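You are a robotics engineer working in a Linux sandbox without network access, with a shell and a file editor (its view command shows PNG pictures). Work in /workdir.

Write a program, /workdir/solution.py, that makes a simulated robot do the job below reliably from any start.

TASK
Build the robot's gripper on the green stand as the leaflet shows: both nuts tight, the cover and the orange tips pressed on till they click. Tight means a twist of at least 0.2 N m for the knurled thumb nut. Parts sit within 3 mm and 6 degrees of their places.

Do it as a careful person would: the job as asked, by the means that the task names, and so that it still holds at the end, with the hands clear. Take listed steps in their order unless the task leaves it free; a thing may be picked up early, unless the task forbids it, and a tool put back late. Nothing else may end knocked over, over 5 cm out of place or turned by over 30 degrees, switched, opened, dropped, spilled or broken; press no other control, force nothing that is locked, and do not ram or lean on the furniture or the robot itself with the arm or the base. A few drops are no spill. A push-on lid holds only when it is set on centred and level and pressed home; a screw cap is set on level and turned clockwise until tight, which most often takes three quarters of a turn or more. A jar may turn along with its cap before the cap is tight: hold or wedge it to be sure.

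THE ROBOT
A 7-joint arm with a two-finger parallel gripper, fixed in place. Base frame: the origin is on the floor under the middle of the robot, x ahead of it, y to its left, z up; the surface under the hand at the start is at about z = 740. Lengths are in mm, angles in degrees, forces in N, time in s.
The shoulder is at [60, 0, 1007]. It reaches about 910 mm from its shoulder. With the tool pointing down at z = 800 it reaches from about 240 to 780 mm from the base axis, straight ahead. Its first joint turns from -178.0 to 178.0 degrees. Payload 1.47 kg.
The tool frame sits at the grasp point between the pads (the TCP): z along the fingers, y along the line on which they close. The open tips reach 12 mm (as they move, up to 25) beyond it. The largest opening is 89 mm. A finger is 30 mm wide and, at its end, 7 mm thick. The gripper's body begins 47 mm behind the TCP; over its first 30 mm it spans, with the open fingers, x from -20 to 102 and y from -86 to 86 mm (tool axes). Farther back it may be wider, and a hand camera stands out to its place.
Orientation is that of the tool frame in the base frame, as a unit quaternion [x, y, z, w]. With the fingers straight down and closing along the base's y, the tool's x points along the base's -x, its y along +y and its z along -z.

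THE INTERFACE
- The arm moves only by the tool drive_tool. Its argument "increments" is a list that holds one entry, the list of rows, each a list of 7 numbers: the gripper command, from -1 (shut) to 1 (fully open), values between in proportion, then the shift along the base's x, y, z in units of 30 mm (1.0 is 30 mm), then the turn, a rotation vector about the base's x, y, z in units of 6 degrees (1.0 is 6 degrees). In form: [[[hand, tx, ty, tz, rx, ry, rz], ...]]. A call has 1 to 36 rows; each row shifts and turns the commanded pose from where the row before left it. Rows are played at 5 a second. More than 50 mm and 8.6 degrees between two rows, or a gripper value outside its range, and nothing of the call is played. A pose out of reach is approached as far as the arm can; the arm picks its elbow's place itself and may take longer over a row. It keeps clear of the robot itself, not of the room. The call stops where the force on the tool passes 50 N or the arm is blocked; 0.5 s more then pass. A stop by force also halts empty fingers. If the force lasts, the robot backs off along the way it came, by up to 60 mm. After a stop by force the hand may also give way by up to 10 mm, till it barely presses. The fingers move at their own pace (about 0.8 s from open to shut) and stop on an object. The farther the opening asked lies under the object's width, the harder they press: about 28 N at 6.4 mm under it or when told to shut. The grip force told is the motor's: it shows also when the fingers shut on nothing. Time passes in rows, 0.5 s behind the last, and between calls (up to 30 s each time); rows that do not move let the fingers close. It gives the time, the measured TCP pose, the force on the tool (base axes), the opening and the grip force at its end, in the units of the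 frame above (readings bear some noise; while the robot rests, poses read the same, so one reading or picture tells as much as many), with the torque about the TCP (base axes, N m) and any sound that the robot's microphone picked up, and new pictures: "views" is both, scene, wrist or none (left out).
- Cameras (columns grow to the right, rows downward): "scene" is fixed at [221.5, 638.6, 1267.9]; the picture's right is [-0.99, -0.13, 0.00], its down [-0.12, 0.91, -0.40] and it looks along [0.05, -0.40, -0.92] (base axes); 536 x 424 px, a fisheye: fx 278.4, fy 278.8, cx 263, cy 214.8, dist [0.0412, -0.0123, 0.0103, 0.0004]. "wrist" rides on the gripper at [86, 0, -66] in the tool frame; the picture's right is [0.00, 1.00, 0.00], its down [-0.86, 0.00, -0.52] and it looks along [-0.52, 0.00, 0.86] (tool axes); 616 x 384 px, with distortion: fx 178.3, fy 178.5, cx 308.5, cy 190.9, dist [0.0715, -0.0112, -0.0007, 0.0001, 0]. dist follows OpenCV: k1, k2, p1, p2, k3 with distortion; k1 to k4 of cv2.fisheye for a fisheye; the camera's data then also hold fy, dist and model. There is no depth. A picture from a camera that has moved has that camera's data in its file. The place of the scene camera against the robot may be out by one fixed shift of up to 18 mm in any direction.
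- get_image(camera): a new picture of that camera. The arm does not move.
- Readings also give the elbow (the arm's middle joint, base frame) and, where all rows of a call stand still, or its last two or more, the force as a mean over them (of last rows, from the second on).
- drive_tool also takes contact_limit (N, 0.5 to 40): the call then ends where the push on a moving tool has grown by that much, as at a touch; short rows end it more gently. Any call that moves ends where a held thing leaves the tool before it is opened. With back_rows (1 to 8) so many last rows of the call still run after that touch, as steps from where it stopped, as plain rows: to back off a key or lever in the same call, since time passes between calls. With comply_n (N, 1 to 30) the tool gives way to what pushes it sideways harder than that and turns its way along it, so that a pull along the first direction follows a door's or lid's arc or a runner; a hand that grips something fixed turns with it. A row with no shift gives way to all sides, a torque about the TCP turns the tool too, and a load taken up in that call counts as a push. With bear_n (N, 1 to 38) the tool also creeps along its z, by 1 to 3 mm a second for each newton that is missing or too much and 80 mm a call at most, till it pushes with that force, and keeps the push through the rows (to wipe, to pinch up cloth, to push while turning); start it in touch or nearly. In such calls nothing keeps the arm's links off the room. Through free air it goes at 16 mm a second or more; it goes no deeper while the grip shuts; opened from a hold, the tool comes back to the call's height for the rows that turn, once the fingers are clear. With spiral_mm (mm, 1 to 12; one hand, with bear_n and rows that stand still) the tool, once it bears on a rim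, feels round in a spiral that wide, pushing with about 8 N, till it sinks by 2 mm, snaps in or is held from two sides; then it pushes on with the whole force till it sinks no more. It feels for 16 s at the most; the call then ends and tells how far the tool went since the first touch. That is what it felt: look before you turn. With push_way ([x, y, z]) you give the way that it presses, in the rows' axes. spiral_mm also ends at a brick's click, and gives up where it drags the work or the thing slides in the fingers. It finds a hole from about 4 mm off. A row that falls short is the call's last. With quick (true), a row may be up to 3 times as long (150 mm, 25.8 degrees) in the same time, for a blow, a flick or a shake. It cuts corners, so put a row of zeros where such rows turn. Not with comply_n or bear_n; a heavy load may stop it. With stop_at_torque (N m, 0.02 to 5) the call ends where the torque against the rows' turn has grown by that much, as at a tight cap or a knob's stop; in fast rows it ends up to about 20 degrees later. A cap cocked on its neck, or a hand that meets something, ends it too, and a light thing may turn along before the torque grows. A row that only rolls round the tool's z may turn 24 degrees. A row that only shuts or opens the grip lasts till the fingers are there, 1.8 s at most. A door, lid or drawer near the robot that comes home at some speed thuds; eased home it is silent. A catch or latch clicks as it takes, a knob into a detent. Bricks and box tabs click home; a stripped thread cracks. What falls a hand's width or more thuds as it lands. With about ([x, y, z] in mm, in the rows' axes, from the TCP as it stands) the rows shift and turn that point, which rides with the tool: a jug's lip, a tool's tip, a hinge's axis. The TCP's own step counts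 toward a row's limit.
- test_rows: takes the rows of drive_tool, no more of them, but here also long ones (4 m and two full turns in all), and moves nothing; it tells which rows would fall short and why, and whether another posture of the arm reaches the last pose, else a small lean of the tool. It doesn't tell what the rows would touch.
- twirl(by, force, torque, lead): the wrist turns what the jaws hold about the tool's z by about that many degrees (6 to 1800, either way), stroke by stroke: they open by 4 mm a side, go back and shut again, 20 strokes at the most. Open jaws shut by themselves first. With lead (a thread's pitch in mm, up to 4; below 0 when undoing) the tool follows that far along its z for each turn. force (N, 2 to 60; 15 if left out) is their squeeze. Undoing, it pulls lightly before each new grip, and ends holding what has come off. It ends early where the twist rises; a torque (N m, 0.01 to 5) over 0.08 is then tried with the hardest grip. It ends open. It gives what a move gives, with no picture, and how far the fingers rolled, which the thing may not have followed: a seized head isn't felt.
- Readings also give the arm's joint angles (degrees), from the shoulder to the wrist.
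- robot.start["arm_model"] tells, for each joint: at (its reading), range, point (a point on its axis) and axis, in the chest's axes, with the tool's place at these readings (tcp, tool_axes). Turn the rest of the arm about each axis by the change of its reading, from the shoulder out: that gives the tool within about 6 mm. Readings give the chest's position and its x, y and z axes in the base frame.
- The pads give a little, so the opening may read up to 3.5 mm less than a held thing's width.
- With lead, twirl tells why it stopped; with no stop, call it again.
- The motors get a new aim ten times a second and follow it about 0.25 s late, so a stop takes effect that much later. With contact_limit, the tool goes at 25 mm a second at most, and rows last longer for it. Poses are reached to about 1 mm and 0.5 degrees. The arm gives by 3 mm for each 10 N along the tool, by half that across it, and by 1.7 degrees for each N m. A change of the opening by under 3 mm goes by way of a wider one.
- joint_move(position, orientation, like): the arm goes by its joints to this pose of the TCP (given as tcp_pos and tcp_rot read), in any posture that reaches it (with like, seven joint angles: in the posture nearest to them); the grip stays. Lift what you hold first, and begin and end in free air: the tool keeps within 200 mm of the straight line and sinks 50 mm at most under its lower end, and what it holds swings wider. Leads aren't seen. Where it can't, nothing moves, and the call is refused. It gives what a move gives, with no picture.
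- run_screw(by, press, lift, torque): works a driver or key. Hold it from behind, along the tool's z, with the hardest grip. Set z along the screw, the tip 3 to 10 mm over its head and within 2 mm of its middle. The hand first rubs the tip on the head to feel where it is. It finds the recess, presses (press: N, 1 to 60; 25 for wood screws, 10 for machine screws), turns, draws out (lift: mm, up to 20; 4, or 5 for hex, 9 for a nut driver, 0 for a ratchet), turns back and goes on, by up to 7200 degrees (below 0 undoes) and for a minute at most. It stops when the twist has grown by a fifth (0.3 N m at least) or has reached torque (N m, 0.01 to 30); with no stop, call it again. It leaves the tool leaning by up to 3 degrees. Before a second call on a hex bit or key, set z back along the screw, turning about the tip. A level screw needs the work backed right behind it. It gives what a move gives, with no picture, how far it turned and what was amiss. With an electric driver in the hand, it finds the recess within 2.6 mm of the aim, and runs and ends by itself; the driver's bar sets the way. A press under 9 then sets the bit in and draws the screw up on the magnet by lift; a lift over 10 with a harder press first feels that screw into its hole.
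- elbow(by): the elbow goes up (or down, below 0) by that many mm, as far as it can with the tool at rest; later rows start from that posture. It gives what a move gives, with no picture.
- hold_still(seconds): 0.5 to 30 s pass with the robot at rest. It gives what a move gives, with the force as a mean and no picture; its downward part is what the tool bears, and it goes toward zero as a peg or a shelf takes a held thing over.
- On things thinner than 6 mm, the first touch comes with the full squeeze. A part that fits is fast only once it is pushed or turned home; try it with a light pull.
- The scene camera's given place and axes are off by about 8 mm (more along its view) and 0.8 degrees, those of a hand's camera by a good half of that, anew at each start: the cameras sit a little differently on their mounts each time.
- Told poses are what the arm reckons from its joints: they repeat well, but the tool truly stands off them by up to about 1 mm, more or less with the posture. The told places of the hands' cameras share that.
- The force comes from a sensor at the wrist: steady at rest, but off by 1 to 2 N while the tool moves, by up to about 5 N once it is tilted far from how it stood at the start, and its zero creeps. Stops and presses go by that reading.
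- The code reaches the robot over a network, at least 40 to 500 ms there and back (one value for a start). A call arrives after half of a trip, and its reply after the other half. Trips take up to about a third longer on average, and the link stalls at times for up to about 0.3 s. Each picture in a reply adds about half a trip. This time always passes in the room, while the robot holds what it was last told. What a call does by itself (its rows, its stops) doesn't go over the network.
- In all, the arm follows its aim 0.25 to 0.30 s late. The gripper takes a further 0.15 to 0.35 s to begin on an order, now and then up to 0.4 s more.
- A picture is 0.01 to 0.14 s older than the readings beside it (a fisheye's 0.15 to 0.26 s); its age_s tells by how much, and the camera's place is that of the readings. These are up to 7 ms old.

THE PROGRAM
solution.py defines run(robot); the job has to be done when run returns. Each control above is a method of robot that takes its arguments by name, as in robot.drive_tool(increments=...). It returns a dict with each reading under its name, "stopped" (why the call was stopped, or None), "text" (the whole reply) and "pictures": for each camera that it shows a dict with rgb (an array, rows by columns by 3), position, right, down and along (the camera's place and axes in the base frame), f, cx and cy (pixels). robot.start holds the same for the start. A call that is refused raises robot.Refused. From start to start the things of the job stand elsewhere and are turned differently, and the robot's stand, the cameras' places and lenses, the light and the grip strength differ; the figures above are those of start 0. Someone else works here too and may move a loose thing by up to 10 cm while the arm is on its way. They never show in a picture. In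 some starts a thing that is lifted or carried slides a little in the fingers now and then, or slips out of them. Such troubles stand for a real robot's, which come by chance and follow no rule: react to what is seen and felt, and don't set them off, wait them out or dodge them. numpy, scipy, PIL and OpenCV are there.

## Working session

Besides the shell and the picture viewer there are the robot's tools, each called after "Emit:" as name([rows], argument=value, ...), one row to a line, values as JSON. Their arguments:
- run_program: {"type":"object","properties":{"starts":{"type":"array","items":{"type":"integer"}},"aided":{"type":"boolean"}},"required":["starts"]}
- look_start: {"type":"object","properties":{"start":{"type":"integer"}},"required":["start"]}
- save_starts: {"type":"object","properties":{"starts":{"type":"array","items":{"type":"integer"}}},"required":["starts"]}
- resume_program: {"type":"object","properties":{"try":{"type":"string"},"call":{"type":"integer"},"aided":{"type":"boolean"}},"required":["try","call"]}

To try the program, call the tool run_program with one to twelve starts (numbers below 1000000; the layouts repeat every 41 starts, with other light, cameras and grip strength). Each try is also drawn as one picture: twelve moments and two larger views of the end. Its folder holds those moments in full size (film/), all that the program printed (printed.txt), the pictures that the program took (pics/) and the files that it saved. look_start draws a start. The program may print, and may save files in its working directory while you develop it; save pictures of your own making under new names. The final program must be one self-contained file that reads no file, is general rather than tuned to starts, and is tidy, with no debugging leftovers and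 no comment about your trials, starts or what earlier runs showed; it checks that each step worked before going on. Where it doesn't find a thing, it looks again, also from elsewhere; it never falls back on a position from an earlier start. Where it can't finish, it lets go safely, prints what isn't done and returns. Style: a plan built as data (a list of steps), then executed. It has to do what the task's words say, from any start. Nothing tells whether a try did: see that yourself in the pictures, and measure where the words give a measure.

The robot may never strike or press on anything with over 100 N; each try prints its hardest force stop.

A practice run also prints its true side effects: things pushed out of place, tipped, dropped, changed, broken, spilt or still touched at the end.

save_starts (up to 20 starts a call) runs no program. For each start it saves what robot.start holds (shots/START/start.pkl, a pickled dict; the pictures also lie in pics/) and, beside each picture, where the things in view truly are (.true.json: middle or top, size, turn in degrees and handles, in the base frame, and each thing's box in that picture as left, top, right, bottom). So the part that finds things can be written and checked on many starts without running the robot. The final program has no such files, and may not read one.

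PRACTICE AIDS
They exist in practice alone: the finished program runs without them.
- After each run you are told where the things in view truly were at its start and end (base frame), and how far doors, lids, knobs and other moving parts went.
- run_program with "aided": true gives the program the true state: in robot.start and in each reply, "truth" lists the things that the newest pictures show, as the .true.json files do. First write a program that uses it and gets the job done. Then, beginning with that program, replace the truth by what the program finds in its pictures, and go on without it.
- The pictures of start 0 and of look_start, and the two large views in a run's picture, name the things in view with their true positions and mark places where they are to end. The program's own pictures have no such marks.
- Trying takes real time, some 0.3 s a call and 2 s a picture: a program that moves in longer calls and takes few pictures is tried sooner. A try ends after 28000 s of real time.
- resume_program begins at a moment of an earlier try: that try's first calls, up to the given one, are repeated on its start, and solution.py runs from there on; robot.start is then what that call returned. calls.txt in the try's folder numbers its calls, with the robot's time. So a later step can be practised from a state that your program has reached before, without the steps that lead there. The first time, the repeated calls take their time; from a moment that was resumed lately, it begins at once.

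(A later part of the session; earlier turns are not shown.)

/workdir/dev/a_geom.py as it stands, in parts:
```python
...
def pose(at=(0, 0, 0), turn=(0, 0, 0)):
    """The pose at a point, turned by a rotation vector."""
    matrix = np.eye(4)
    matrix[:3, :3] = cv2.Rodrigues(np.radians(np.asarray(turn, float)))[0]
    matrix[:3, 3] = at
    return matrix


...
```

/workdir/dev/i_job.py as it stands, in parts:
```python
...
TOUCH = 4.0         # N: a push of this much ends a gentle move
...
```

Emit:
run_program(starts=[100,101,102,103,104,105,106,107,108,109,110,111], aided=true)

```text
start 100: the program ran to its end; ended at 1041 s after 463 calls; force stops 0; side effects: none; picture: runs/018_start100/film.png
truly, at the start (base frame, mm): brass centring ring middle [353.0, 95.0, 754.0], turned -129.0 degrees; steel dowel pin middle [549.0, 444.0, 762.0], turned -9.0 degrees; steel dowel pin middle [541.0, 396.0, 762.0], turned -9.0 degrees; black gripper housing middle [424.0, 452.0, 764.0], turned 102.0 degrees; brass pinion middle [625.0, 485.0, 747.0], turned 151.0 degrees; toothed steel jaw middle [462.0, 110.0, 762.0], turned -115.0 degrees; aluminium gripper finger middle [717.0, -109.0, 771.0], turned -95.0 degrees; toothed steel jaw middle [460.0, 245.0, 762.0], turned -174.0 degrees; aluminium gripper finger middle [783.0, -78.0, 771.0], turned -116.0 degrees; blue gripper cover middle [611.0, -84.0, 756.0], turned -124.0 degrees; knurled thumb nut middle [674.0, 415.0, 758.0], turned -21.0 degrees; orange grip tip middle [505.0, -124.0, 751.0], turned 0.0 degrees; knurled thumb nut middle [604.0, 366.0, 758.0], turned 85.0 degrees; orange grip tip middle [680.0, 126.0, 751.0], turned 149.0 degrees; dowel block middle [545.0, 420.0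, 748.0], turned -99.0 degrees
truly, at the end (base frame, mm): black gripper housing middle [589.0, 169.0, 793.0], turned 90.0 degrees; aluminium gripper finger middle [590.0, 207.0, 852.0], turned -90.0 degrees; aluminium gripper finger middle [590.0, 133.0, 852.0], turned 90.0 degrees; blue gripper cover middle [589.0, 169.0, 814.0], turned -90.0 degrees; knurled thumb nut middle [589.0, 84.0, 798.0], turned 32.0 degrees; orange grip tip middle [590.0, 139.0, 881.0], turned 90.0 degrees; knurled thumb nut middle [589.0, 254.0, 798.0], turned 136.0 degrees; orange grip tip middle [590.0, 201.0, 880.0], turned 90.0 degrees; dowel block middle [546.0, 419.0, 748.0], turned -99.0 degrees; cover rest middle [611.0, -84.0, 746.0], turned -124.0 degrees; gripper leaflet middle [833.0, 169.0, 873.0], turned -90.0 degrees
Setback: the pinion slipped out of the fingers.
Setback: the pinion slipped out of the fingers.
Setback: the orange tip slipped out of the fingers.
The gripper is built.

start 101: the program ran to its end; ended at 1094 s after 390 calls; force stops 0; side effects: none; picture: runs/018_start101/film.png
truly, at the start (base frame, mm): brass centring ring middle [344.0, -72.0, 754.0], turned 98.0 degrees; steel dowel pin middle [450.0, 285.0, 762.0], turned -2.0 degrees; steel dowel pin middle [449.0, 237.0, 762.0], turned -2.0 degrees; black gripper housing middle [360.0, 180.0, 764.0], turned -103.0 degrees; brass pinion middle [269.0, -74.0, 747.0], turned -158.0 degrees; toothed steel jaw middle [358.0, 1.0, 762.0], turned 19.0 degrees; aluminium gripper finger middle [408.0, -106.0, 771.0], turned -111.0 degrees; toothed steel jaw middle [317.0, -372.0, 762.0], turned -99.0 degrees; aluminium gripper finger middle [576.0, -222.0, 771.0],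 turned -60.0 degrees; blue gripper cover middle [382.0, -240.0, 756.0], turned -57.0 degrees; knurled thumb nut middle [442.0, 162.0, 758.0], turned 141.0 degrees; orange grip tip middle [547.0, -419.0, 751.0], turned 10.0 degrees; knurled thumb nut middle [591.0, 147.0, 758.0], turned 64.0 degrees; orange grip tip middle [584.0, -43.0, 751.0], turned -45.0 degrees; dowel block middle [450.0, 261.0, 748.0], turned -92.0 degrees
truly, at the end (base frame, mm): black gripper housing middle [489.0, -32.0, 793.0], turned 90.0 degrees; aluminium gripper finger middle [489.0, 5.0, 852.0], turned -90.0 degrees; aluminium gripper finger middle [490.0, -69.0, 852.0], turned 90.0 degrees; blue gripper cover middle [489.0, -31.0, 815.0], turned -90.0 degrees; knurled thumb nut middle [489.0, 54.0, 798.0], turned -159.0 degrees; orange grip tip middle [490.0, -64.0, 882.0], turned -90.0 degrees; knurled thumb nut middle [489.0, -116.0, 798.0], turned -41.0 degrees; orange grip tip middle [489.0, -1.0, 880.0], turned -90.0 degrees; cover rest middle [382.0, -240.0, 746.0], turned -57.0 degrees; dowel block middle [450.0, 261.0, 748.0], turned -92.0 degrees; gripper leaflet middle [733.0, -31.0, 873.0], turned -90.0 degrees
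Setback: the finger slipped out of the fingers.
Setback: the orange tip is not between the fingers as it should be.
The gripper is built.

start 102: the program ran to its end; ended at 971 s after 405 calls; force stops 0; side effects: none; picture: runs/018_start102/film.png
truly, at the start (base frame, mm): brass centring ring middle [639.0, 151.0, 754.0], turned 22.0 degrees; steel dowel pin middle [533.0, 372.0, 762.0], turned 10.0 degrees; steel dowel pin middle [542.0, 325.0, 762.0], turned 10.0 degrees; black gripper housing middle [380.0, 437.0, 764.0], turned -84.0 degrees; brass pinion middle [508.0, 513.0, 747.0], turned 89.0 degrees; toothed steel jaw middle [445.0, 119.0, 762.0], turned 79.0 degrees; aluminium gripper finger middle [476.0, -82.0, 771.0], turned -65.0 degrees; toothed steel jaw middle [610.0, 234.0, 762.0], turned 138.0 degrees; aluminium gripper finger middle [360.0, 137.0, 771.0], turned 37.0 degrees; blue gripper cover middle [577.0, -35.0, 756.0], turned -112.0 degrees; knurled thumb nut middle [371.0, 240.0, 758.0], turned -124.0 degrees; orange grip tip middle [421.0, 292.0, 751.0], turned -41.0 degrees; knurled thumb nut middle [619.0, 505.0, 758.0], turned 5.0 degrees; orange grip tip middle [461.0, 218.0, 751.0], turned 72.0 degrees; dowel block middle [537.0, 348.0, 748.0], turned -80.0 degrees
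truly, at the end (base frame, mm): black gripper housing middle [539.0, 169.0, 793.0], turned -90.0 degrees; aluminium gripper finger middle [539.0, 134.0, 852.0], turned 90.0 degrees; aluminium gripper finger middle [539.0, 205.0, 852.0], turned -89.0 degrees; blue gripper cover middle [539.0, 169.0, 814.0], turned -90.0 degrees; knurled thumb nut middle [539.0, 254.0, 798.0], turned -85.0 degrees; orange grip tip middle [539.0, 140.0, 880.0], turned 90.0 degrees; knurled thumb nut middle [539.0, 84.0, 798.0], turned 60.0 degrees; orange grip tip middle [539.0, 199.0, 880.0], turned 91.0 degrees; dowel block middle [537.0, 348.0, 748.0], turned -80.0 degrees; cover rest middle [577.0, -35.0, 746.0], turned -112.0 degrees; gripper leaflet middle [774.0, 172.0, 873.0], turned -88.0 degrees
Setback: the orange tip has slid in the fingers.
The gripper is built.

start 103: the program ran to its end; ended at 1124 s after 702 calls; force stops 0; side effects: none; picture: runs/018_start103/film.png
truly, at the start (base frame, mm): brass centring ring middle [419.0, 597.0, 754.0], turned -161.0 degrees; steel dowel pin middle [153.0, 732.0, 762.0], turned 13.0 degrees; steel dowel pin middle [163.0, 685.0, 762.0], turned 13.0 degrees; black gripper housing middle [89.0, 609.0, 764.0], turned -32.0 degrees; brass pinion middle [238.0, 419.0, 747.0], turned 49.0 degrees; toothed steel jaw middle [266.0, 663.0, 762.0], turned 132.0 degrees; aluminium gripper finger middle [525.0, 169.0, 771.0], turned 99.0 degrees; toothed steel jaw middle [307.0, 355.0, 762.0], turned 39.0 degrees; aluminium gripper finger middle [675.0, 375.0, 771.0], turned 155.0 degrees; blue gripper cover middle [487.0, 284.0, 756.0], turned -27.0 degrees; knurled thumb nut middle [170.0, 818.0,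 758.0], turned 87.0 degrees; orange grip tip middle [579.0, 471.0, 751.0], turned 19.0 degrees; knurled thumb nut middle [251.0, 570.0, 758.0], turned -134.0 degrees; orange grip tip middle [389.0, 410.0, 751.0], turned 106.0 degrees; dowel block middle [158.0, 708.0, 748.0], turned -77.0 degrees
truly, at the end (base frame, mm): black gripper housing middle [367.0, 536.0, 794.0], turned -45.0 degrees; brass pinion middle [238.0, 419.0, 747.0], turned 49.0 degrees; toothed steel jaw middle [266.0, 663.0, 762.0], turned 132.0 degrees; aluminium gripper finger middle [525.0, 169.0, 771.0], turned 99.0 degrees; toothed steel jaw middle [307.0, 355.0, 762.0], turned 39.0 degrees; aluminium gripper finger middle [675.0, 375.0, 771.0], turned 155.0 degrees; blue gripper cover middle [487.0, 284.0, 756.0], turned -27.0 degrees; knurled thumb nut middle [311.0, 429.0, 758.0], turned 69.0 degrees; orange grip tip middle [579.0, 471.0, 751.0], turned 19.0 degrees; knurled thumb nut middle [308.0, 596.0, 798.0], turned -65.0 degrees; orange grip tip middle [389.0, 410.0, 751.0], turned 106.0 degrees; cover rest middle [487.0, 284.0, 746.0], turned -27.0 degrees; dowel block middle [158.0, 708.0, 748.0], turned -78.0 degrees; gripper leaflet middle [533.0, 707.0, 873.0], turned -45.0 degrees
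Setback: the thumb nut has slid in the fingers.
Setback: the hand did not get through.
Setback: the hand did not get through.
Setback: the hand did not get through.
Setback: the hand did not get through.
Setback: the hand did not get through.
Setback: the hand did not get through.
Setback: the hand did not get through.
Setback: the hand did not get through.
Setback: the hand did not get through.
Setback: the hand did not get through.
Setback: the hand did not get through.
Setback: the hand did not get through.
Setback: the hand did not get through.
Stopped: the thumb nut could not be fitted. Not done: thumb nut, pinion, jaw, jaw, cover, finger, finger, orange tip, orange tip.

start 104: the program ran to its end; ended at 1130 s after 438 calls; force stops 0; side effects: none; picture: runs/018_start104/film.png
truly, at the start (base frame, mm): brass centring ring middle [519.0, 346.0, 754.0], turned 35.0 degrees; steel dowel pin middle [177.0, 653.0, 762.0], turned 45.0 degrees; steel dowel pin middle [211.0, 619.0, 762.0], turned 45.0 degrees; black gripper housing middle [157.0, 423.0, 764.0], turned -59.0 degrees; brass pinion middle [294.0, 533.0, 747.0], turned -150.0 degrees; toothed steel jaw middle [319.0, 366.0, 762.0], turned -54.0 degrees; aluminium gripper finger middle [508.0, 432.0, 771.0], turned -110.0 degrees; toothed steel jaw middle [388.0, 197.0, 762.0], turned -11.0 degrees; aluminium gripper finger middle [564.0, 271.0, 771.0], turned -76.0 degrees; blue gripper cover middle [542.0, 178.0, 756.0], turned -43.0 degrees; knurled thumb nut middle [249.0, 771.0, 758.0], turned -131.0 degrees; orange grip tip middle [608.0, 40.0, 751.0], turned -166.0 degrees; knurled thumb nut middle [61.0, 637.0, 758.0], turned -166.0 degrees; orange grip tip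 middle [682.0, 301.0, 751.0], turned 115.0 degrees; cover rest middle [542.0, 178.0, 746.0], turned -43.0 degrees; gripper leaflet middle [507.0, 655.0, 873.0], turned -45.0 degrees
truly, at the end (base frame, mm): black gripper housing middle [404.0, 430.0, 793.0], turned -45.0 degrees; aluminium gripper finger middle [378.0, 456.0, 852.0], turned -45.0 degrees; aluminium gripper finger middle [429.0, 405.0, 852.0], turned 135.0 degrees; blue gripper cover middle [404.0, 430.0, 814.0], turned 135.0 degrees; knurled thumb nut middle [343.0, 490.0, 798.0], turned -48.0 degrees; orange grip tip middle [425.0, 409.0, 880.0], turned -45.0 degrees; knurled thumb nut middle [463.0, 370.0, 798.0], turned -140.0 degrees; orange grip tip middle [382.0, 452.0, 880.0], turned 135.0 degrees; cover rest middle [542.0, 178.0, 746.0], turned -43.0 degrees; gripper leaflet middle [507.0, 655.0, 873.0], turned -45.0 degrees; dowel block middle [194.0, 636.0, 748.0], turned -45.0 degrees
Setback: the centring ring slipped out of the fingers.
The gripper is built.

start 105: the program ran to its end; ended at 986 s after 392 calls; force stops 0; side effects: none; picture: runs/018_start105/film.png
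truly, at the start (base frame, mm): brass centring ring middle [259.0, 381.0, 754.0], turned 45.0 degrees; steel dowel pin middle [172.0, 534.0, 762.0], turned 68.0 degrees; steel dowel pin middle [217.0, 517.0, 762.0], turned 68.0 degrees; black gripper housing middle [77.0, 458.0, 764.0], turned -77.0 degrees; brass pinion middle [385.0, 100.0, 747.0], turned 49.0 degrees; toothed steel jaw middle [234.0, 322.0, 762.0], turned 154.0 degrees; aluminium gripper finger middle [298.0, 168.0, 771.0], turned 47.0 degrees; toothed steel jaw middle [537.0, 33.0, 762.0], turned -84.0 degrees; aluminium gripper finger middle [376.0, 203.0, 771.0], turned -175.0 degrees; blue gripper cover middle [572.0, 153.0, 756.0], turned -81.0 degrees; knurled thumb nut middle [345.0, 514.0, 758.0], turned 4.0 degrees; orange grip tip middle [558.0, 276.0, 751.0], turned 28.0 degrees; knurled thumb nut middle [276.0, 685.0, 758.0], turned -49.0 degrees; orange grip tip middle [736.0, 149.0, 751.0], turned -80.0 degrees; cover rest middle [572.0, 153.0, 746.0], turned -81.0 degrees; gripper leaflet middle [561.0, 530.0, 873.0], turned -47.0 degrees
truly, at the end (base frame, mm): black gripper housing middle [403.0, 359.0, 793.0], turned -45.0 degrees; aluminium gripper finger middle [427.0, 335.0, 852.0], turned 135.0 degrees; aluminium gripper finger middle [377.0, 385.0, 852.0], turned -45.0 degrees; blue gripper cover middle [403.0, 359.0, 814.0], turned -45.0 degrees; knurled thumb nut middle [343.0, 419.0, 798.0], turned 71.0 degrees; orange grip tip middle [382.0, 380.0, 880.0], turned 134.0 degrees; knurled thumb nut middle [463.0, 299.0, 798.0], turned -146.0 degrees; orange grip tip middle [422.0, 339.0, 880.0], turned 136.0 degrees; dowel block middle [195.0, 525.0, 748.0], turned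 -22.0 degrees; cover rest middle [572.0, 153.0, 746.0], turned -81.0 degrees; gripper leaflet middle [561.0, 530.0, 873.0], turned -47.0 degrees
The gripper is built.

start 106: the program ran to its end; ended at 1028 s after 397 calls; force stops 0; side effects: none; picture: runs/018_start106/film.png
truly, at the start (base frame, mm): brass centring ring middle [520.0, 317.0, 754.0], turned 45.0 degrees; steel dowel pin middle [465.0, 247.0, 762.0], turned 35.0 degrees; steel dowel pin middle [492.0, 208.0, 762.0], turned 35.0 degrees; black gripper housing middle [381.0, 232.0, 764.0], turned -90.0 degrees; brass pinion middle [397.0, 54.0, 747.0], turned 66.0 degrees; toothed steel jaw middle [399.0, -44.0, 762.0], turned 80.0 degrees; aluminium gripper finger middle [333.0, -298.0, 771.0], turned -79.0 degrees; toothed steel jaw middle [553.0, -146.0, 762.0], turned 14.0 degrees; aluminium gripper finger middle [623.0, -300.0, 771.0], turned -57.0 degrees; blue gripper cover middle [440.0, -278.0, 756.0], turned -91.0 degrees; knurled thumb nut middle [360.0, 99.0, 758.0], turned -8.0 degrees; orange grip tip middle [468.0, -176.0, 751.0], turned 179.0 degrees; knurled thumb nut middle [333.0, -63.0, 758.0], turned -130.0 degrees; orange grip tip middle [373.0, -175.0, 751.0], turned -32.0 degrees; dowel block middle [479.0, 228.0, 748.0], turned -55.0 degrees
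truly, at the end (base frame, mm): black gripper housing middle [489.0, 19.0, 793.0], turned -90.0 degrees; aluminium gripper finger middle [489.0, -17.0, 852.0], turned 90.0 degrees; aluminium gripper finger middle [490.0, 51.0, 852.0], turned -90.0 degrees; blue gripper cover middle [489.0, 19.0, 814.0], turned 90.0 degrees; knurled thumb nut middle [489.0, 104.0, 798.0], turned 61.0 degrees; orange grip tip middle [489.0, -11.0, 881.0], turned 90.0 degrees; knurled thumb nut middle [489.0, -66.0, 798.0], turned 179.0 degrees; orange grip tip middle [490.0, 45.0, 880.0], turned 91.0 degrees; dowel block middle [479.0, 228.0, 748.0], turned -55.0 degrees; cover rest middle [440.0, -278.0, 746.0], turned -91.0 degrees; gripper leaflet middle [733.0, 13.0, 873.0], turned -91.0 degrees
Setback: the orange tip did not go in.
Setback: the orange tip sits off its place.
The gripper is built.

start 107: the program ran to its end; ended at 1015 s after 346 calls; force stops 0; side effects: none; picture: runs/018_start107/film.png
truly, at the start (base frame, mm): brass centring ring middle [227.0, 429.0, 754.0], turned -123.0 degrees; steel dowel pin middle [108.0, 584.0, 762.0], turned 28.0 degrees; steel dowel pin middle [130.0, 542.0, 762.0], turned 28.0 degrees; black gripper housing middle [109.0, 445.0, 764.0], turned 130.0 degrees; brass pinion middle [208.0, 503.0, 747.0], turned -148.0 degrees; toothed steel jaw middle [255.0, 353.0, 762.0], turned 109.0 degrees; aluminium gripper finger middle [582.0, 198.0, 771.0], turned 153.0 degrees; toothed steel jaw middle [312.0, 209.0, 762.0], turned 102.0 degrees; aluminium gripper finger middle [249.0, 263.0, 771.0], turned -152.0 degrees; blue gripper cover middle [464.0, 217.0, 756.0], turned -10.0 degrees; knurled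 thumb nut middle [263.0, 620.0, 758.0], turned 136.0 degrees; orange grip tip middle [490.0, 374.0, 751.0], turned 1.0 degrees; knurled thumb nut middle [375.0, 503.0, 758.0], turned 62.0 degrees; orange grip tip middle [551.0, 278.0, 751.0], turned -2.0 degrees; cover rest middle [464.0, 217.0, 746.0], turned -10.0 degrees; gripper leaflet middle [505.0, 602.0, 873.0], turned -45.0 degrees
truly, at the end (base frame, mm): black gripper housing middle [333.0, 430.0, 793.0], turned 135.0 degrees; aluminium gripper finger middle [358.0, 404.0, 852.0], turned 135.0 degrees; toothed steel jaw middle [345.0, 417.0, 818.0], turned 135.0 degrees; aluminium gripper finger middle [307.0, 457.0, 852.0], turned -45.0 degrees; blue gripper cover middle [333.0, 430.0, 814.0], turned 135.0 degrees; knurled thumb nut middle [393.0, 370.0, 798.0], turned -163.0 degrees; orange grip tip middle [311.0, 452.0, 880.0], turned 135.0 degrees; knurled thumb nut middle [272.0, 490.0, 798.0], turned 131.0 degrees; orange grip tip middle [354.0, 408.0, 880.0], turned 135.0 degrees; dowel block middle [120.0, 563.0, 748.0], turned -63.0 degrees; cover rest middle [464.0, 217.0, 746.0], turned -10.0 degrees; gripper leaflet middle [505.0, 602.0, 873.0], turned -45.0 degrees
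The gripper is built.

start 108: the program ran to its end; ended at 1182 s after 498 calls; force stops 0; side effects: none; picture: runs/018_start108/film.png
truly, at the start (base frame, mm): brass centring ring middle [236.0, 366.0, 754.0], turned -43.0 degrees; steel dowel pin middle [269.0, 588.0, 762.0], turned 35.0 degrees; steel dowel pin middle [297.0, 548.0, 762.0], turned 35.0 degrees; black gripper housing middle [186.0, 525.0, 764.0], turned -50.0 degrees; brass pinion middle [269.0, 690.0, 747.0], turned -88.0 degrees; toothed steel jaw middle [523.0, 483.0, 762.0], turned -45.0 degrees; aluminium gripper finger middle [463.0, 321.0, 771.0], turned -63.0 degrees; toothed steel jaw middle [474.0, 235.0, 762.0], turned -175.0 degrees; aluminium gripper finger middle [675.0, 128.0, 771.0], turned 66.0 degrees; blue gripper cover middle [636.0, 295.0, 756.0], turned -38.0 degrees; knurled thumb nut middle [342.0, 501.0, 758.0], turned 17.0 degrees; orange grip tip middle [788.0, 198.0, 751.0], turned 116.0 degrees; knurled thumb nut middle [362.0, 666.0, 758.0], turned 97.0 degrees; orange grip tip middle [514.0, 90.0, 751.0], turned -132.0 degrees; dowel block middle [283.0, 568.0, 748.0], turned -55.0 degrees
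truly, at the end (base frame, mm): black gripper housing middle [474.0, 430.0, 793.0], turned -45.0 degrees; aluminium gripper finger middle [448.0, 456.0, 852.0], turned -45.0 degrees; aluminium gripper finger middle [499.0, 406.0, 852.0], turned 135.0 degrees; blue gripper cover middle [474.0, 430.0, 814.0], turned 135.0 degrees; knurled thumb nut middle [414.0, 490.0, 798.0], turned 90.0 degrees; orange grip tip middle [494.0, 410.0, 882.0], turned 135.0 degrees; knurled thumb nut middle [534.0, 370.0, 798.0], turned 20.0 degrees; orange grip tip middle [452.0, 452.0, 880.0], turned -45.0 degrees; dowel block middle [283.0, 568.0, 748.0], turned -55.0 degrees; cover rest middle [636.0, 294.0, 746.0], turned -38.0 degrees; gripper leaflet middle [646.0, 602.0, 873.0], turned -45.0 degrees
Setback: the housing has slid in the fingers.
Setback: the jaw slipped out of the fingers.
Setback: the finger slipped out of the fingers.
The gripper is built.

start 109: the program ran to its end; ended at 968 s after 397 calls; force stops 0; side effects: none; picture: runs/018_start109/film.png
truly, at the start (base frame, mm): brass centring ring middle [335.0, 343.0, 754.0], turned 138.0 degrees; steel dowel pin middle [222.0, 722.0, 762.0], turned 58.0 degrees; steel dowel pin middle [263.0, 697.0, 762.0], turned 58.0 degrees; black gripper housing middle [114.0, 637.0, 764.0], turned -42.0 degrees; brass pinion middle [288.0, 513.0, 747.0], turned -68.0 degrees; toothed steel jaw middle [532.0, 207.0, 762.0], turned 90.0 degrees; aluminium gripper finger middle [697.0, 448.0, 771.0], turned -158.0 degrees; toothed steel jaw middle [203.0, 511.0, 762.0], turned 32.0 degrees; aluminium gripper finger middle [704.0, 326.0, 771.0], turned 107.0 degrees; blue gripper cover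 middle [567.0, 352.0, 756.0], turned -49.0 degrees; knurled thumb nut middle [142.0, 713.0, 758.0], turned -72.0 degrees; orange grip tip middle [431.0, 356.0, 751.0], turned 77.0 degrees; knurled thumb nut middle [381.0, 489.0, 758.0], turned 32.0 degrees; orange grip tip middle [399.0, 437.0, 751.0], turned -121.0 degrees
truly, at the end (base frame, mm): black gripper housing middle [439.0, 536.0, 793.0], turned -45.0 degrees; toothed steel jaw middle [454.0, 522.0, 818.0], turned 135.0 degrees; aluminium gripper finger middle [413.0, 564.0, 852.0], turned -45.0 degrees; aluminium gripper finger middle [467.0, 508.0, 852.0], turned 135.0 degrees; blue gripper cover middle [439.0, 536.0, 814.0], turned 135.0 degrees; knurled thumb nut middle [499.0, 476.0, 798.0], turned 1.0 degrees; orange grip tip middle [463.0, 512.0, 881.0], turned 135.0 degrees; knurled thumb nut middle [378.0, 596.0, 798.0], turned 104.0 degrees; orange grip tip middle [417.0, 559.0, 880.0], turned -45.0 degrees; gripper leaflet middle [524.0, 682.0, 873.0], turned -35.0 degrees; cover rest middle [567.0, 352.0, 746.0], turned -49.0 degrees; dowel block middle [242.0, 709.0, 748.0], turned -32.0 degrees
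The gripper is built.

start 110: the program ran to its end; ended at 1084 s after 421 calls; force stops 0; side effects: none; picture: runs/018_start110/film.png
truly, at the start (base frame, mm): brass centring ring middle [96.0, 542.0, 754.0], turned 177.0 degrees; steel dowel pin middle [177.0, 557.0, 762.0], turned 81.0 degrees; steel dowel pin middle [225.0, 549.0, 762.0], turned 81.0 degrees; black gripper housing middle [166.0, 385.0, 764.0], turned -55.0 degrees; brass pinion middle [373.0, 523.0, 747.0], turned 147.0 degrees; toothed steel jaw middle [303.0, 251.0, 762.0], turned 173.0 degrees; aluminium gripper finger middle [493.0, 38.0, 771.0], turned 147.0 degrees; toothed steel jaw middle [450.0, 426.0, 762.0], turned 139.0 degrees; aluminium gripper finger middle [527.0, 79.0, 771.0], turned -80.0 degrees; blue gripper cover middle [462.0, 152.0, 756.0], turned -69.0 degrees; knurled thumb nut middle [38.0, 456.0, 758.0], turned -77.0 degrees; orange grip tip middle [298.0, 517.0, 751.0], turned 53.0 degrees; knurled thumb nut middle [185.0, 669.0, 758.0], turned -95.0 degrees; dowel block middle [201.0, 553.0, 748.0], turned -9.0 degrees; gripper leaflet middle [575.0, 531.0, 873.0], turned -45.0 degrees; cover rest middle [462.0, 152.0, 746.0], turned -69.0 degrees
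truly, at the end (base frame, mm): black gripper housing middle [403.0, 359.0, 793.0], turned -45.0 degrees; toothed steel jaw middle [415.0, 347.0, 818.0], turned 135.0 degrees; aluminium gripper finger middle [429.0, 333.0, 852.0], turned 135.0 degrees; aluminium gripper finger middle [378.0, 385.0, 852.0], turned -44.0 degrees; blue gripper cover middle [403.0, 359.0, 814.0], turned 135.0 degrees; knurled thumb nut middle [343.0, 419.0, 798.0], turned -9.0 degrees; orange grip tip middle [382.0, 381.0, 880.0], turned 135.0 degrees; knurled thumb nut middle [463.0, 299.0, 798.0], turned -85.0 degrees; orange grip tip middle [424.0, 337.0, 881.0], turned -45.0 degrees; cover rest middle [461.0, 152.0, 746.0], turned -69.0 degrees; dowel block middle [201.0, 553.0, 748.0], turned -9.0 degrees; gripper leaflet middle [575.0, 531.0, 873.0], turned -45.0 degrees
Setback: the housing did not go in.
The gripper is built.

start 111: the program ran to its end; ended at 1353 s after 584 calls; force stops 7, the hardest at 50 N; side effects: none; picture: runs/018_start111/film.png
truly, at the start (base frame, mm): brass centring ring middle [236.0, 591.0, 754.0], turned 115.0 degrees; steel dowel pin middle [77.0, 597.0, 762.0], turned 10.0 degrees; steel dowel pin middle [86.0, 550.0, 762.0], turned 10.0 degrees; black gripper housing middle [209.0, 786.0, 764.0], turned 34.0 degrees; brass pinion middle [441.0, 132.0, 747.0], turned -19.0 degrees; toothed steel jaw middle [107.0, 407.0, 762.0], turned -177.0 degrees; aluminium gripper finger middle [549.0, 63.0, 771.0], turned 100.0 degrees; toothed steel jaw middle [367.0, 523.0, 762.0], turned 87.0 degrees; aluminium gripper finger middle [187.0, 450.0, 771.0], turned 37.0 degrees; blue gripper cover middle [520.0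, 247.0, 756.0], turned -46.0 degrees; knurled thumb nut middle [143.0, 640.0, 758.0], turned 113.0 degrees; orange grip tip middle [448.0, 319.0, 751.0], turned 132.0 degrees; knurled thumb nut middle [34.0, 450.0, 758.0], turned 28.0 degrees; orange grip tip middle [639.0, 239.0, 751.0], turned -166.0 degrees; dowel block middle [82.0, 573.0, 748.0], turned -80.0 degrees
truly, at the end (base frame, mm): black gripper housing middle [332.0, 430.0, 794.0], turned 135.0 degrees; brass pinion middle [441.0, 132.0, 747.0], turned -19.0 degrees; toothed steel jaw middle [107.0, 407.0, 762.0], turned -177.0 degrees; aluminium gripper finger middle [549.0, 63.0, 771.0], turned 100.0 degrees; toothed steel jaw middle [367.0, 523.0, 762.0], turned 87.0 degrees; aluminium gripper finger middle [187.0, 450.0, 771.0], turned 37.0 degrees; blue gripper cover middle [520.0, 247.0, 756.0], turned -46.0 degrees; knurled thumb nut middle [146.0, 714.0, 758.0], turned 111.0 degrees; orange grip tip middle [448.0, 319.0, 751.0], turned 132.0 degrees; knurled thumb nut middle [272.0, 490.0, 801.0], turned -177.0 degrees; orange grip tip middle [639.0, 239.0, 751.0], turned -166.0 degrees; dowel block middle [82.0, 573.0, 748.0], turned -80.0 degrees; cover rest middle [520.0, 247.0, 746.0], turned -46.0 degrees; gripper leaflet middle [543.0, 565.0, 873.0], turned -44.0 degrees
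Setback: the housing is not between the fingers as it should be.
Setback: the thumb nut is not where it was.
Setback: the thumb nut does not get tight.
Setback: the hand did not get through.
Setback: the thumb nut slipped out of the fingers.
Setback: the hand did not get through.
Setback: the thumb nut slipped out of the fingers.
Setback: the hand did not get through.
Setback: the hand did not get through.
Setback: the thumb nut slipped out of the fingers.
Setback: the hand did not get through.
Setback: the thumb nut slipped out of the fingers.
Setback: the hand did not get through.
Setback: the thumb nut slipped out of the fingers.
Setback: the thumb nut slipped out of the fingers.
Stopped: the thumb nut could not be fitted. Not done: thumb nut, thumb nut, pinion, jaw, jaw, cover, finger, finger, orange tip, orange tip.
```

```bash
cd /workdir/runs; cat > ../dev/lg.sh <<'E'
#!/bin/bash
# lg.sh dir pattern before after : compact log excerpt
grep -v " test_" /workdir/runs/$1/log.txt | sed -e "s/stopped in row \([0-9]*\): the force on the tool changed.*/TOUCH row \1/" -e "s/; the commanded pose.*//" -e "s/{'views': 'wrist'}/LOOK/" -e "s/'contact_limit': /lim/" -e "s/ drive / /" | awk '!($3==1 && $4 ~ /^\[/ && $0 !~ /heard|stopped/ && lastw==$(NF-2)) {print} {if ($0 !~ /^##/) lastw=$(NF-2)}' | uniq | grep -E -m ${5:-1} -B$3 -A$4 "$2" | cut -c1-${W:-190}
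E
chmod +x ../dev/lg.sh; ../dev/lg.sh 018_start106 "did not go in" 18 62
```

```text
## relocate orange tip 0.64 [-0.0, -0.2, 0.0] TRUTH d[0.2, 0.2, 0.0] yaw-1.0 tilt0
306 843.1 11 {lim4.0} [195.0, -20.4, 42.0] y90.0 t0.5 F [-0.1, 0.2, 0.9] w 43.9 j7 -41.2 
307 844.1 2 LOOK [194.9, -20.4, 42.3] y90.0 t0.5 F [0.0, 0.2, 0.8] w 43.9 j7 -41.2 
## relocate orange tip 0.56 [-0.4, 0.1, 0.0] TRUTH d[0.3, 0.6, 0.0] yaw-1.2 tilt0
309 847.0 1  [194.7, -20.2, 41.0] y90.0 t0.5 F [0.0, 0.0, 0.9] w 29.9 j7 -41.4 
310 848.1 2  [194.7, -20.2, 41.0] y90.0 t0.5 F [0.2, 0.2, 1.0] w 29.9 j7 -41.4 
311 849.3 3  [194.5, -20.5, 50.7] y90.0 t0.5 F [-0.1, 0.3, 0.4] w 29.9 j7 -39.9 
313 853.8 18  [-30.2, 0.4, 198.5] y-179.8 t0.3 F [-0.2, 0.0, 0.9] w 29.9 j7 -78.6 
314 854.8 2 LOOK [-30.6, 0.7, 198.6] y-179.8 t0.3 F [-0.1, 0.2, 0.7] w 29.9 j7 -78.5 
## hand orange tip TRUTH d[-0.9, 0.3, -0.6] yaw-0.2 tilt1 tool x [-1.0, -0.0, -0.0]
## gap 27.8 [-0.7, -0.1]
317 858.9 13 {lim4.0} [-30.5, 0.7, 184.3] y-179.8 t0.4 F [-0.3, 0.3, 1.5] w 29.9 j7 -79.3 TOUCH row 8
## gap 13.9 [0.1, 0.7]
318 860.6 5 {'bear_n': 15} [-31.1, 1.6, 183.8] y-180.0 t0.5 F [-2.6, -0.8, 13.9] w 29.9 j7 -79.3 
## gap 13.4 [-0.4, 1.8]
319 877.4 5 {'bear_n': 15, 'spiral_mm': 4} [-31.4, 1.8, 183.9] y178.5 t0.4 F [-0.7, -0.6, 8.2] w 29.9 j7 -78.2 the tool went since the first touch: [0.1, 0.2, 0.1]
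## gap 13.5 [-0.8, 2.0]
320 878.7 3  [-31.3, 1.2, 195.0] y179.8 t0.5 F [-0.1, 0.2, 0.6] w 29.9 j7 -78.8 
## Setback: the orange tip did not go in.
322 882.6 15  [-272.6, 120.7, 55.3] y120.1 t0.4 F [0.0, 0.1, 1.1] w 29.9 j7 -17.1 
323 883.6 2 LOOK [-272.3, 120.5, 55.0] y120.1 t0.3 F [0.0, 0.2, 0.8] w 29.9 j7 -17.1 
## hand orange tip TRUTH d[-0.8, 0.9, -0.0] yaw-0.1 tilt2 tool x [-0.5, 0.9, -0.0]
## gap 14.0 [-0.3, 0.1]
324 886.1 9 {lim3.0} [-272.6, 121.2, 41.3] y120.1 t0.5 F [-0.4, 0.3, 1.3] w 29.9 j7 -17.4 TOUCH row 9
325 887.0 1  [-272.1, 120.5, 41.2] y120.1 t0.3 F [-0.1, 0.4, 1.2] w 29.9 j7 -17.4 
326 888.2 1  [-272.1, 120.5, 41.2] y120.1 t0.3 F [0.0, 0.3, 1.0] w 40.0 j7 -17.4 
327 890.3 7  [-272.2, 120.5, 97.5] y120.1 t0.3 F [-0.1, 0.0, 0.8] w 40.0 j7 -15.6 
## lose orange tip [-272.0, 120.0, 11.0]
329 896.1 25  [-299.6, 143.6, 133.8] y-117.6 t30.1 F [0.7, 0.2, 0.0] w 8.1 j7 -138.7 
330 897.1 2 LOOK [-299.6, 143.7, 133.8] y-117.6 t30.1 F [0.6, 0.3, 0.1] w 8.1 j7 -138.6 
332 901.2 16  [-297.2, 164.6, 79.3] y166.5 t30.8 F [0.6, 0.1, 0.1] w 8.1 j7 -74.8 
333 902.2 2 LOOK [-297.0, 164.2, 79.0] y166.6 t30.7 F [0.5, 0.0, -0.1] w 8.1 j7 -74.8 
335 906.7 18  [-258.6, 135.4, 79.6] y69.1 t31.0 F [0.6, 0.2, -0.1] w 8.1 j7 -2.5 
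336 907.7 2 LOOK [-259.0, 135.1, 79.7] y69.2 t30.9 F [0.4, 0.2, -0.2] w 8.1 j7 -2.5 
338 911.9 16  [-276.6, 157.4, 134.8] y-6.6 t30.0 F [0.6, 0.1, -0.1] w 8.1 j7 88.4 
339 913.0 2 LOOK [-276.4, 157.5, 134.9] y-6.6 t30.0 F [0.3, 0.0, -0.1] w 8.1 j7 88.3 
## sight orange tip 0.6 [-271.8, 120.1, 11.0] y120 t0 TRUTH d[-0.2, 0.9, 0.0] yaw-0.4 tilt0
## grasp orange tip [193.3, -115.6, 11.0] y-121 t0 direct True lean 0/0 to t0 w30 h3.0 p0.0 q0.3
341 920.5 24  [192.7, -116.2, 97.0] y58.9 t0.3 F [-0.2, 0.2, 0.9] w 43.9 j7 -7.8 
342 921.5 2 LOOK [192.5, -116.0, 97.3] y58.8 t0.3 F [-0.1, 0.2, 0.8] w 43.9 j7 -7.7 
## relocate orange tip 0.6 [0.0, -0.3, 0.0] TRUTH d[0.4, 0.6, 0.0] yaw-0.8 tilt0
344 925.3 11 {lim4.0} [193.3, -115.7, 41.8] y58.8 t0.3 F [-0.3, 0.1, 1.0] w 43.9 j7 3.3 
345 926.4 2 LOOK [193.4, -115.6, 41.9] y58.8 t0.2 F [-0.1, 0.1, 0.9] w 43.9 j7 3.3 
## relocate orange tip 0.58 [0.1, -0.2, 0.0] TRUTH d[0.2, 0.6, 0.0] yaw-1.3 tilt0
348 930.1 1  [193.3, -115.5, 40.8] y59.3 t0.4 F [-0.2, 0.0, 0.9] w 29.9 j7 4.4 
349 931.1 2  [193.3, -115.5, 40.8] y59.3 t0.4 F [-0.2, 0.1, 0.9] w 29.9 j7 4.4 
350 932.4 3  [192.7, -115.5, 50.9] y59.3 t0.4 F [-0.3, 0.0, 0.6] w 29.9 j7 1.0 
352 937.2 20  [-30.3, -0.5, 199.1] y179.8 t0.2 F [-0.3, 0.0, 0.9] w 29.9 j7 -89.5 
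353 938.3 2 LOOK [-30.1, -0.6, 199.2] y179.7 t0.2 F [-0.3, 0.1, 0.8] w 29.9 j7 -89.5 
## hand orange tip TRUTH d[-0.5, -0.4, -0.4] yaw0.3 tilt1 tool x [-1.0, 0.0, 0.0]
## gap 27.6 [0.4, 0.0]
355 941.4 13 {lim4.0} [-29.1, 0.3, 184.3] y179.7 t0.2 F [-0.4, -0.1, 1.5] w 29.9 j7 -88.6 TOUCH row 7
## gap 14.1 [0.5, 0.3]
356 943.0 5 {'bear_n': 15} [-28.8, 1.5, 183.8] y179.6 t0.2 F [-2.8, -0.7, 14.6] w 29.9 j7 -88.2 
## gap 13.6 [0.9, 1.7]
357 949.9 5 {'bear_n': 15, 'spiral_mm': 4} [-24.5, -0.3, 170.4] y-179.8 t2.3 F [-0.8, 0.1, 2.1] w 29.9 j7 -91.9 the tool went since the first touch: [-1.7, -4.4, -13.4] | heard: snap | stopp
## gap 0.2 [4.3, 1.1]
358 950.7 1  [-24.6, 0.0, 170.4] y-179.8 t2.3 F [-0.4, -0.1, 1.5] w 29.9 j7 -91.8 
359 952.5 1  [-24.6, 0.0, 170.4] y-179.8 t2.3 F [-0.1, 0.1, 0.8] w 40.0 j7 -91.8 
360 953.8 3  [-24.8, 0.3, 188.0] y-179.8 t2.3 F [-0.2, 0.1, 0.7] w 40.0 j7 -93.1 
361 954.8 2 LOOK [-24.8, 0.3, 188.0] y-179.8 t2.3 F [-0.2, 0.1, 0.8] w 40.0 j7 -93.2 
## relocate orange tip 0.44 [0.7, -4.8, 0.0] TRUTH d[-0.8, 1.3, 0.6] yaw0.3 tilt1
## lose orange tip [-30.0, 0.0, 140.0]
## Setback: the orange tip sits off its place.
363 958.3 10  [-44.7, 10.0, 195.1] y-131.8 t0.1 F [-0.5, -0.1, 1.0] w 8.1 j7 -133.8 
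364 959.3 2 LOOK [-44.5, 9.9, 195.0] y-131.9 t0.1 F [-0.3, 0.1, 0.9] w 8.1 j7 -133.7 
366 967.4 36  [-20.4, 13.3, 195.0] y-14.3 t0.1 F [-0.4, 0.1, 0.9] w 8.1 j7 102.8 
367 968.9 4  [-17.9, 13.6, 194.3] y-35.2 t0.1 F [-0.1, 0.4, 0.8] w 8.1 j7 122.2 
368 970.0 2 LOOK [-17.9, 13.6, 194.3] y-35.1 t0.1 F [-0.4, 0.1, 0.8] w 8.1 j7 122.2 
## sight orange tip 0.44 [-26.2, -0.1, 140.4] y-0 t0 TRUTH d[0.3, 2.2, 0.6] yaw1.2 tilt1
## touch orange tip [-30.0, 0.0, 175.7] y90.0 t0.0 1
370 981.2 20  [-30.9, -0.5, 197.9] y90.0 t0.3 F [-0.1, 0.0, 0.8] w 0.0 j7 -1.0 
372 986.4 17 {lim20} [-29.8, 1.1, 175.8] y90.0 t0.3 F [-0.9, 0.4, 2.3] w 0.0 j7 0.7 TOUCH row 17
373 987.6 3  [-29.9, -0.4, 195.9] y89.9 t0.4 F [-0.2, 0.0, 0.9] w 0.0 j7 -1.5 
374 989.3 1  [-29.9, -0.2, 196.0] y89.9 t0.3 F [-0.2, 0.1, 0.7] w 49.9 j7 -1.4 
375 990.3 2 LOOK [-29.9, -0.2, 196.0] y89.9 t0.3 F [-0.4, 0.0, 0.8] w 49.9 j7 -1.4 
## relocate orange tip 0.44 [-0.2, -3.8, 0.0] TRUTH d[0.3, 2.2, -0.4] yaw-0.8 tilt0
## placed orange tip TRUTH d[4.0, 2.0, -0.4] yaw1.0 tilt0
## grasp orange tip [-271.8, 120.1, 11.0] y120 t0 direct True lean 0/0 to t0 w30 h3.0 p0.0 q0.4
377 994.8 14  [-272.7, 119.6, 96.7] y120.6 t0.3 F [-0.4, 0.0, 1.0] w 43.9 j7 21.4 
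378 995.8 2 LOOK [-272.3, 119.7, 96.9] y120.6 t0.4 F [-0.3, 0.0, 0.7] w 43.9 j7 21.4 
```

```bash
cd /workdir/runs; W=150 ../dev/lg.sh 018_start106 "## hand cover" 0 52 | grep -v -E "LOOK|grasp"; for s in 100 101 102 104 105 106 107 108 109 110; do echo -n "$s: "; grep -E "placed (jaw|finger|orange|cover)" 018_start$s/log.txt | sed 's/## placed //; s/TRUTH d//; s/ yaw.*//; s/orange //' | tr '\n' ' '; echo; done
```

```text
## hand cover TRUTH d[-0.3, 0.5, 0.5] yaw0.2 tilt0 tool x [-1.0, 0.0, 0.0]
## gap 43.8 [0.2, 0.6]
257 745.5 19 {lim4.0} [-0.1, 1.0, 92.9] y179.8 t0.1 F [5.4, 2.6, -2.2] w 55.9 j7 -87.7 heard: snap | TOUCH row 19
## gap 0.0 [-0.7, 1.0]
258 746.4 1  [-0.1, 1.0, 92.9] y179.8 t0.1 F [7.2, 2.7, -3.9] w 55.9 j7 -87.7 
259 747.6 1  [1.1, 0.1, 93.9] y179.8 t0.1 F [-0.2, 0.1, 0.7] w 65.5 j7 -87.8 
260 748.8 3  [1.0, 0.3, 113.4] y179.8 t0.1 F [0.1, 0.1, 0.7] w 65.5 j7 -87.6 
## relocate cover 0.7 [0.6, 0.2, 0.0] TRUTH d[0.2, 0.4, 0.0] yaw0.4 tilt0
## placed cover TRUTH d[0.0, 1.0, 0.0] yaw0.0 tilt0
263 755.8 24  [318.4, 134.3, 97.1] y32.9 t0.2 F [0.1, 0.2, 0.6] w 43.7 j7 18.3 
## relocate finger 0.52 [-0.7, -0.1, 0.0] TRUTH d[0.3, 0.8, 0.0] yaw-0.3 tilt0
265 759.8 11 {lim4.0} [318.2, 134.3, 46.9] y33.0 t0.2 F [-0.1, 0.2, 0.8] w 43.7 j7 17.3 
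## relocate finger 0.49 [0.0, -0.2, 0.0] TRUTH d[0.1, 0.8, 0.0] yaw0.3 tilt0
268 763.5 1  [318.3, 134.4, 44.1] y33.0 t0.2 F [-0.1, 0.1, 1.1] w 29.9 j7 17.3 
269 764.5 2  [318.3, 134.4, 44.1] y33.0 t0.2 F [0.0, 0.1, 1.1] w 29.9 j7 17.3 
270 765.8 3  [318.3, 134.0, 54.2] y33.0 t0.3 F [-0.2, 0.1, -0.3] w 29.9 j7 17.5 
272 770.2 18  [-36.7, 0.1, 157.8] y-0.1 t0.3 F [0.1, -0.1, -0.1] w 29.9 j7 98.2 
## hand finger TRUTH d[0.3, -0.1, 0.6] yaw0.1 tilt1 tool x [1.0, -0.0, -0.0]
## gap 32.0 [-0.5, 0.1]
275 774.6 14 {lim4.0} [-36.7, 0.1, 142.8] y-0.1 t0.4 F [-0.2, 0.1, 0.1] w 29.9 j7 97.6 TOUCH row 9
## gap 17.2 [-0.5, 0.3]
276 776.2 5 {'bear_n': 8} [-36.2, 0.3, 131.2] y-0.2 t0.3 F [0.1, 0.1, 0.0] w 29.9 j7 96.8 
## gap 5.6 [0.0, 0.3]
277 793.7 5 {'bear_n': 8, 'spiral_mm': 4} [-32.5, 1.2, 125.5] y-1.0 t0.7 F [1.5, 2.4, 5.4] w 29.9 j7 96.7 the tool went since the first touch: [0.5, -
## gap -0.1 [3.6, 1.6]
278 794.5 1  [-32.5, 0.4, 125.5] y-1.0 t0.8 F [3.1, 3.6, 3.2] w 29.9 j7 96.9 
279 796.2 1  [-32.6, 0.3, 125.5] y-1.0 t0.8 F [-0.1, 0.2, 0.8] w 40.0 j7 96.9 
280 798.2 7  [-29.8, -0.3, 176.8] y-0.9 t0.3 F [0.0, 0.1, 0.8] w 40.0 j7 99.0 
## relocate finger 0.33 [-0.0, -2.2, 0.0] TRUTH d[1.8, 1.1, -0.5] yaw0.6 tilt0
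## placed finger TRUTH d[4.0, 1.0, -0.5] yaw-1.0 tilt0
283 803.8 18  [317.2, -156.5, 96.6] y10.3 t0.2 F [-0.1, 0.1, 0.8] w 43.9 j7 32.8 
## relocate finger 0.57 [-0.3, -0.1, 0.0] TRUTH d[0.3, 1.4, 0.0] yaw0.0 tilt0
286 808.6 11 {lim4.0} [316.5, -155.9, 45.6] y10.9 t0.5 F [-0.1, -0.1, 0.9] w 43.9 j7 16.8 
## relocate finger 0.59 [-0.2, 0.0, 0.0] TRUTH d[0.3, 1.6, 0.0] yaw0.1 tilt0
290 813.6 1  [316.9, -156.8, 44.8] y10.9 t0.5 F [0.2, -0.1, 1.4] w 29.9 j7 16.4 
291 814.7 2  [316.9, -156.8, 44.8] y10.9 t0.5 F [0.3, -0.1, 1.3] w 29.9 j7 16.4 
292 815.9 3  [316.6, -157.4, 54.6] y10.9 t0.5 F [0.0, 0.0, 0.0] w 29.9 j7 19.1 
294 822.5 29  [36.6, 0.8, 157.8] y179.6 t0.4 F [0.0, 0.2, 0.1] w 29.9 j7 -89.5 
## hand finger TRUTH d[0.3, 0.5, 0.3] yaw0.4 tilt1 tool x [-1.0, 0.0, -0.0]
## gap 32.0 [-0.1, -0.1]
297 828.5 15 {lim4.0} [35.6, 0.4, 126.2] y-179.9 t0.3 F [0.3, 0.2, 1.2] w 29.9 j7 -93.1 TOUCH row 15
## gap -0.1 [-0.4, 0.4]
298 829.3 1  [35.6, 0.4, 126.2] y-179.9 t0.3 F [0.2, 0.1, 0.9] w 29.9 j7 -93.1 
100: jaw [0.9, -0.7, 0.2] jaw [-0.1, 0.2, 0.2] cover [0.9, -0.8, 0.0] finger [-1.1, 0.3, -0.5] finger [0.9, 0.2, -0.5] tip [-1.1, 0.3, -0.4] tip [0.9, 0.2, 0.6] 
101: jaw [0.3, 0.6, 0.2] jaw [0.3, 0.6, 0.2] cover [0.3, 0.6, 0.0] finger [-0.7, -0.5, -0.5] finger [2.3, 1.6, -0.5] tip [-0.7, 0.6, -0.4] tip [2.3, 1.6, 1.6] 
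102: jaw [0.1, 0.6, 0.2] jaw [-1.9, 0.6, 0.2] cover [0.1, 0.6, 0.0] finger [1.1, 0.6, -0.5] finger [0.1, -0.3, -0.5] tip [0.1, 0.6, -0.4] tip [-0.9, 0.7, -0.4] 
104: jaw [-0.4, 0.9, 0.3] jaw [0.3, 0.2, 0.3] cover [0.3, 0.2, 0.0] finger [-0.5, 0.2, -0.5] finger [0.4, -0.5, -0.5] tip [-0.8, 0.2, -0.4] tip [0.0, 0.2, -0.4] 
105: jaw [-0.3, 0.4, 0.3] jaw [0.3, 1.2, 0.3] cover [-0.3, 0.4, 0.0] finger [-0.4, -0.3, -0.5] finger [-2.4, 0.5, -0.5] tip [-0.0, 0.4, -0.4] tip [-2.8, -0.2, -0.4] 
106: jaw [-3.0, 1.0, 0.2] jaw [0.0, 1.1, 0.2] cover [0.0, 1.0, 0.0] finger [4.0, 1.0, -0.5] finger [0.0, 0.1, -0.5] tip [4.0, 2.0, -0.4] tip [0.0, 1.1, 0.6] 
107: jaw [1.1, 0.9, 0.3] jaw [-1.1, 0.2, 0.3] cover [-0.4, 0.9, 0.0] finger [-1.2, 0.9, -0.5] finger [-0.3, 0.2, -0.5] tip [-1.5, 0.9, -0.4] tip [0.0, 0.2, -0.4] 
108: jaw [-0.2, 0.7, 0.3] jaw [2.6, -0.7, 0.3] cover [1.9, -0.0, 0.0] finger [1.1, 0.0, -0.5] finger [-0.2, -0.0, -0.5] tip [0.8, 0.0, -0.4] tip [0.2, -0.0, 1.6] 
109: jaw [0.3, -0.2, 0.3] jaw [-0.5, 0.6, 0.3] cover [0.3, -0.1, 0.0] finger [-1.2, 0.5, -0.5] finger [4.6, 0.6, -0.5] tip [-1.5, 0.5, -0.4] tip [4.2, -0.1, 0.6] 
110: jaw [0.3, 0.8, 0.3] jaw [0.2, -0.6, 0.3] cover [-0.4, 0.1, 0.0] finger [-0.5, 0.8, -0.5] finger [-0.4, -0.5, -0.5] tip [-0.8, 0.8, -0.4] tip [-0.0, -0.5, 0.6] 
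```

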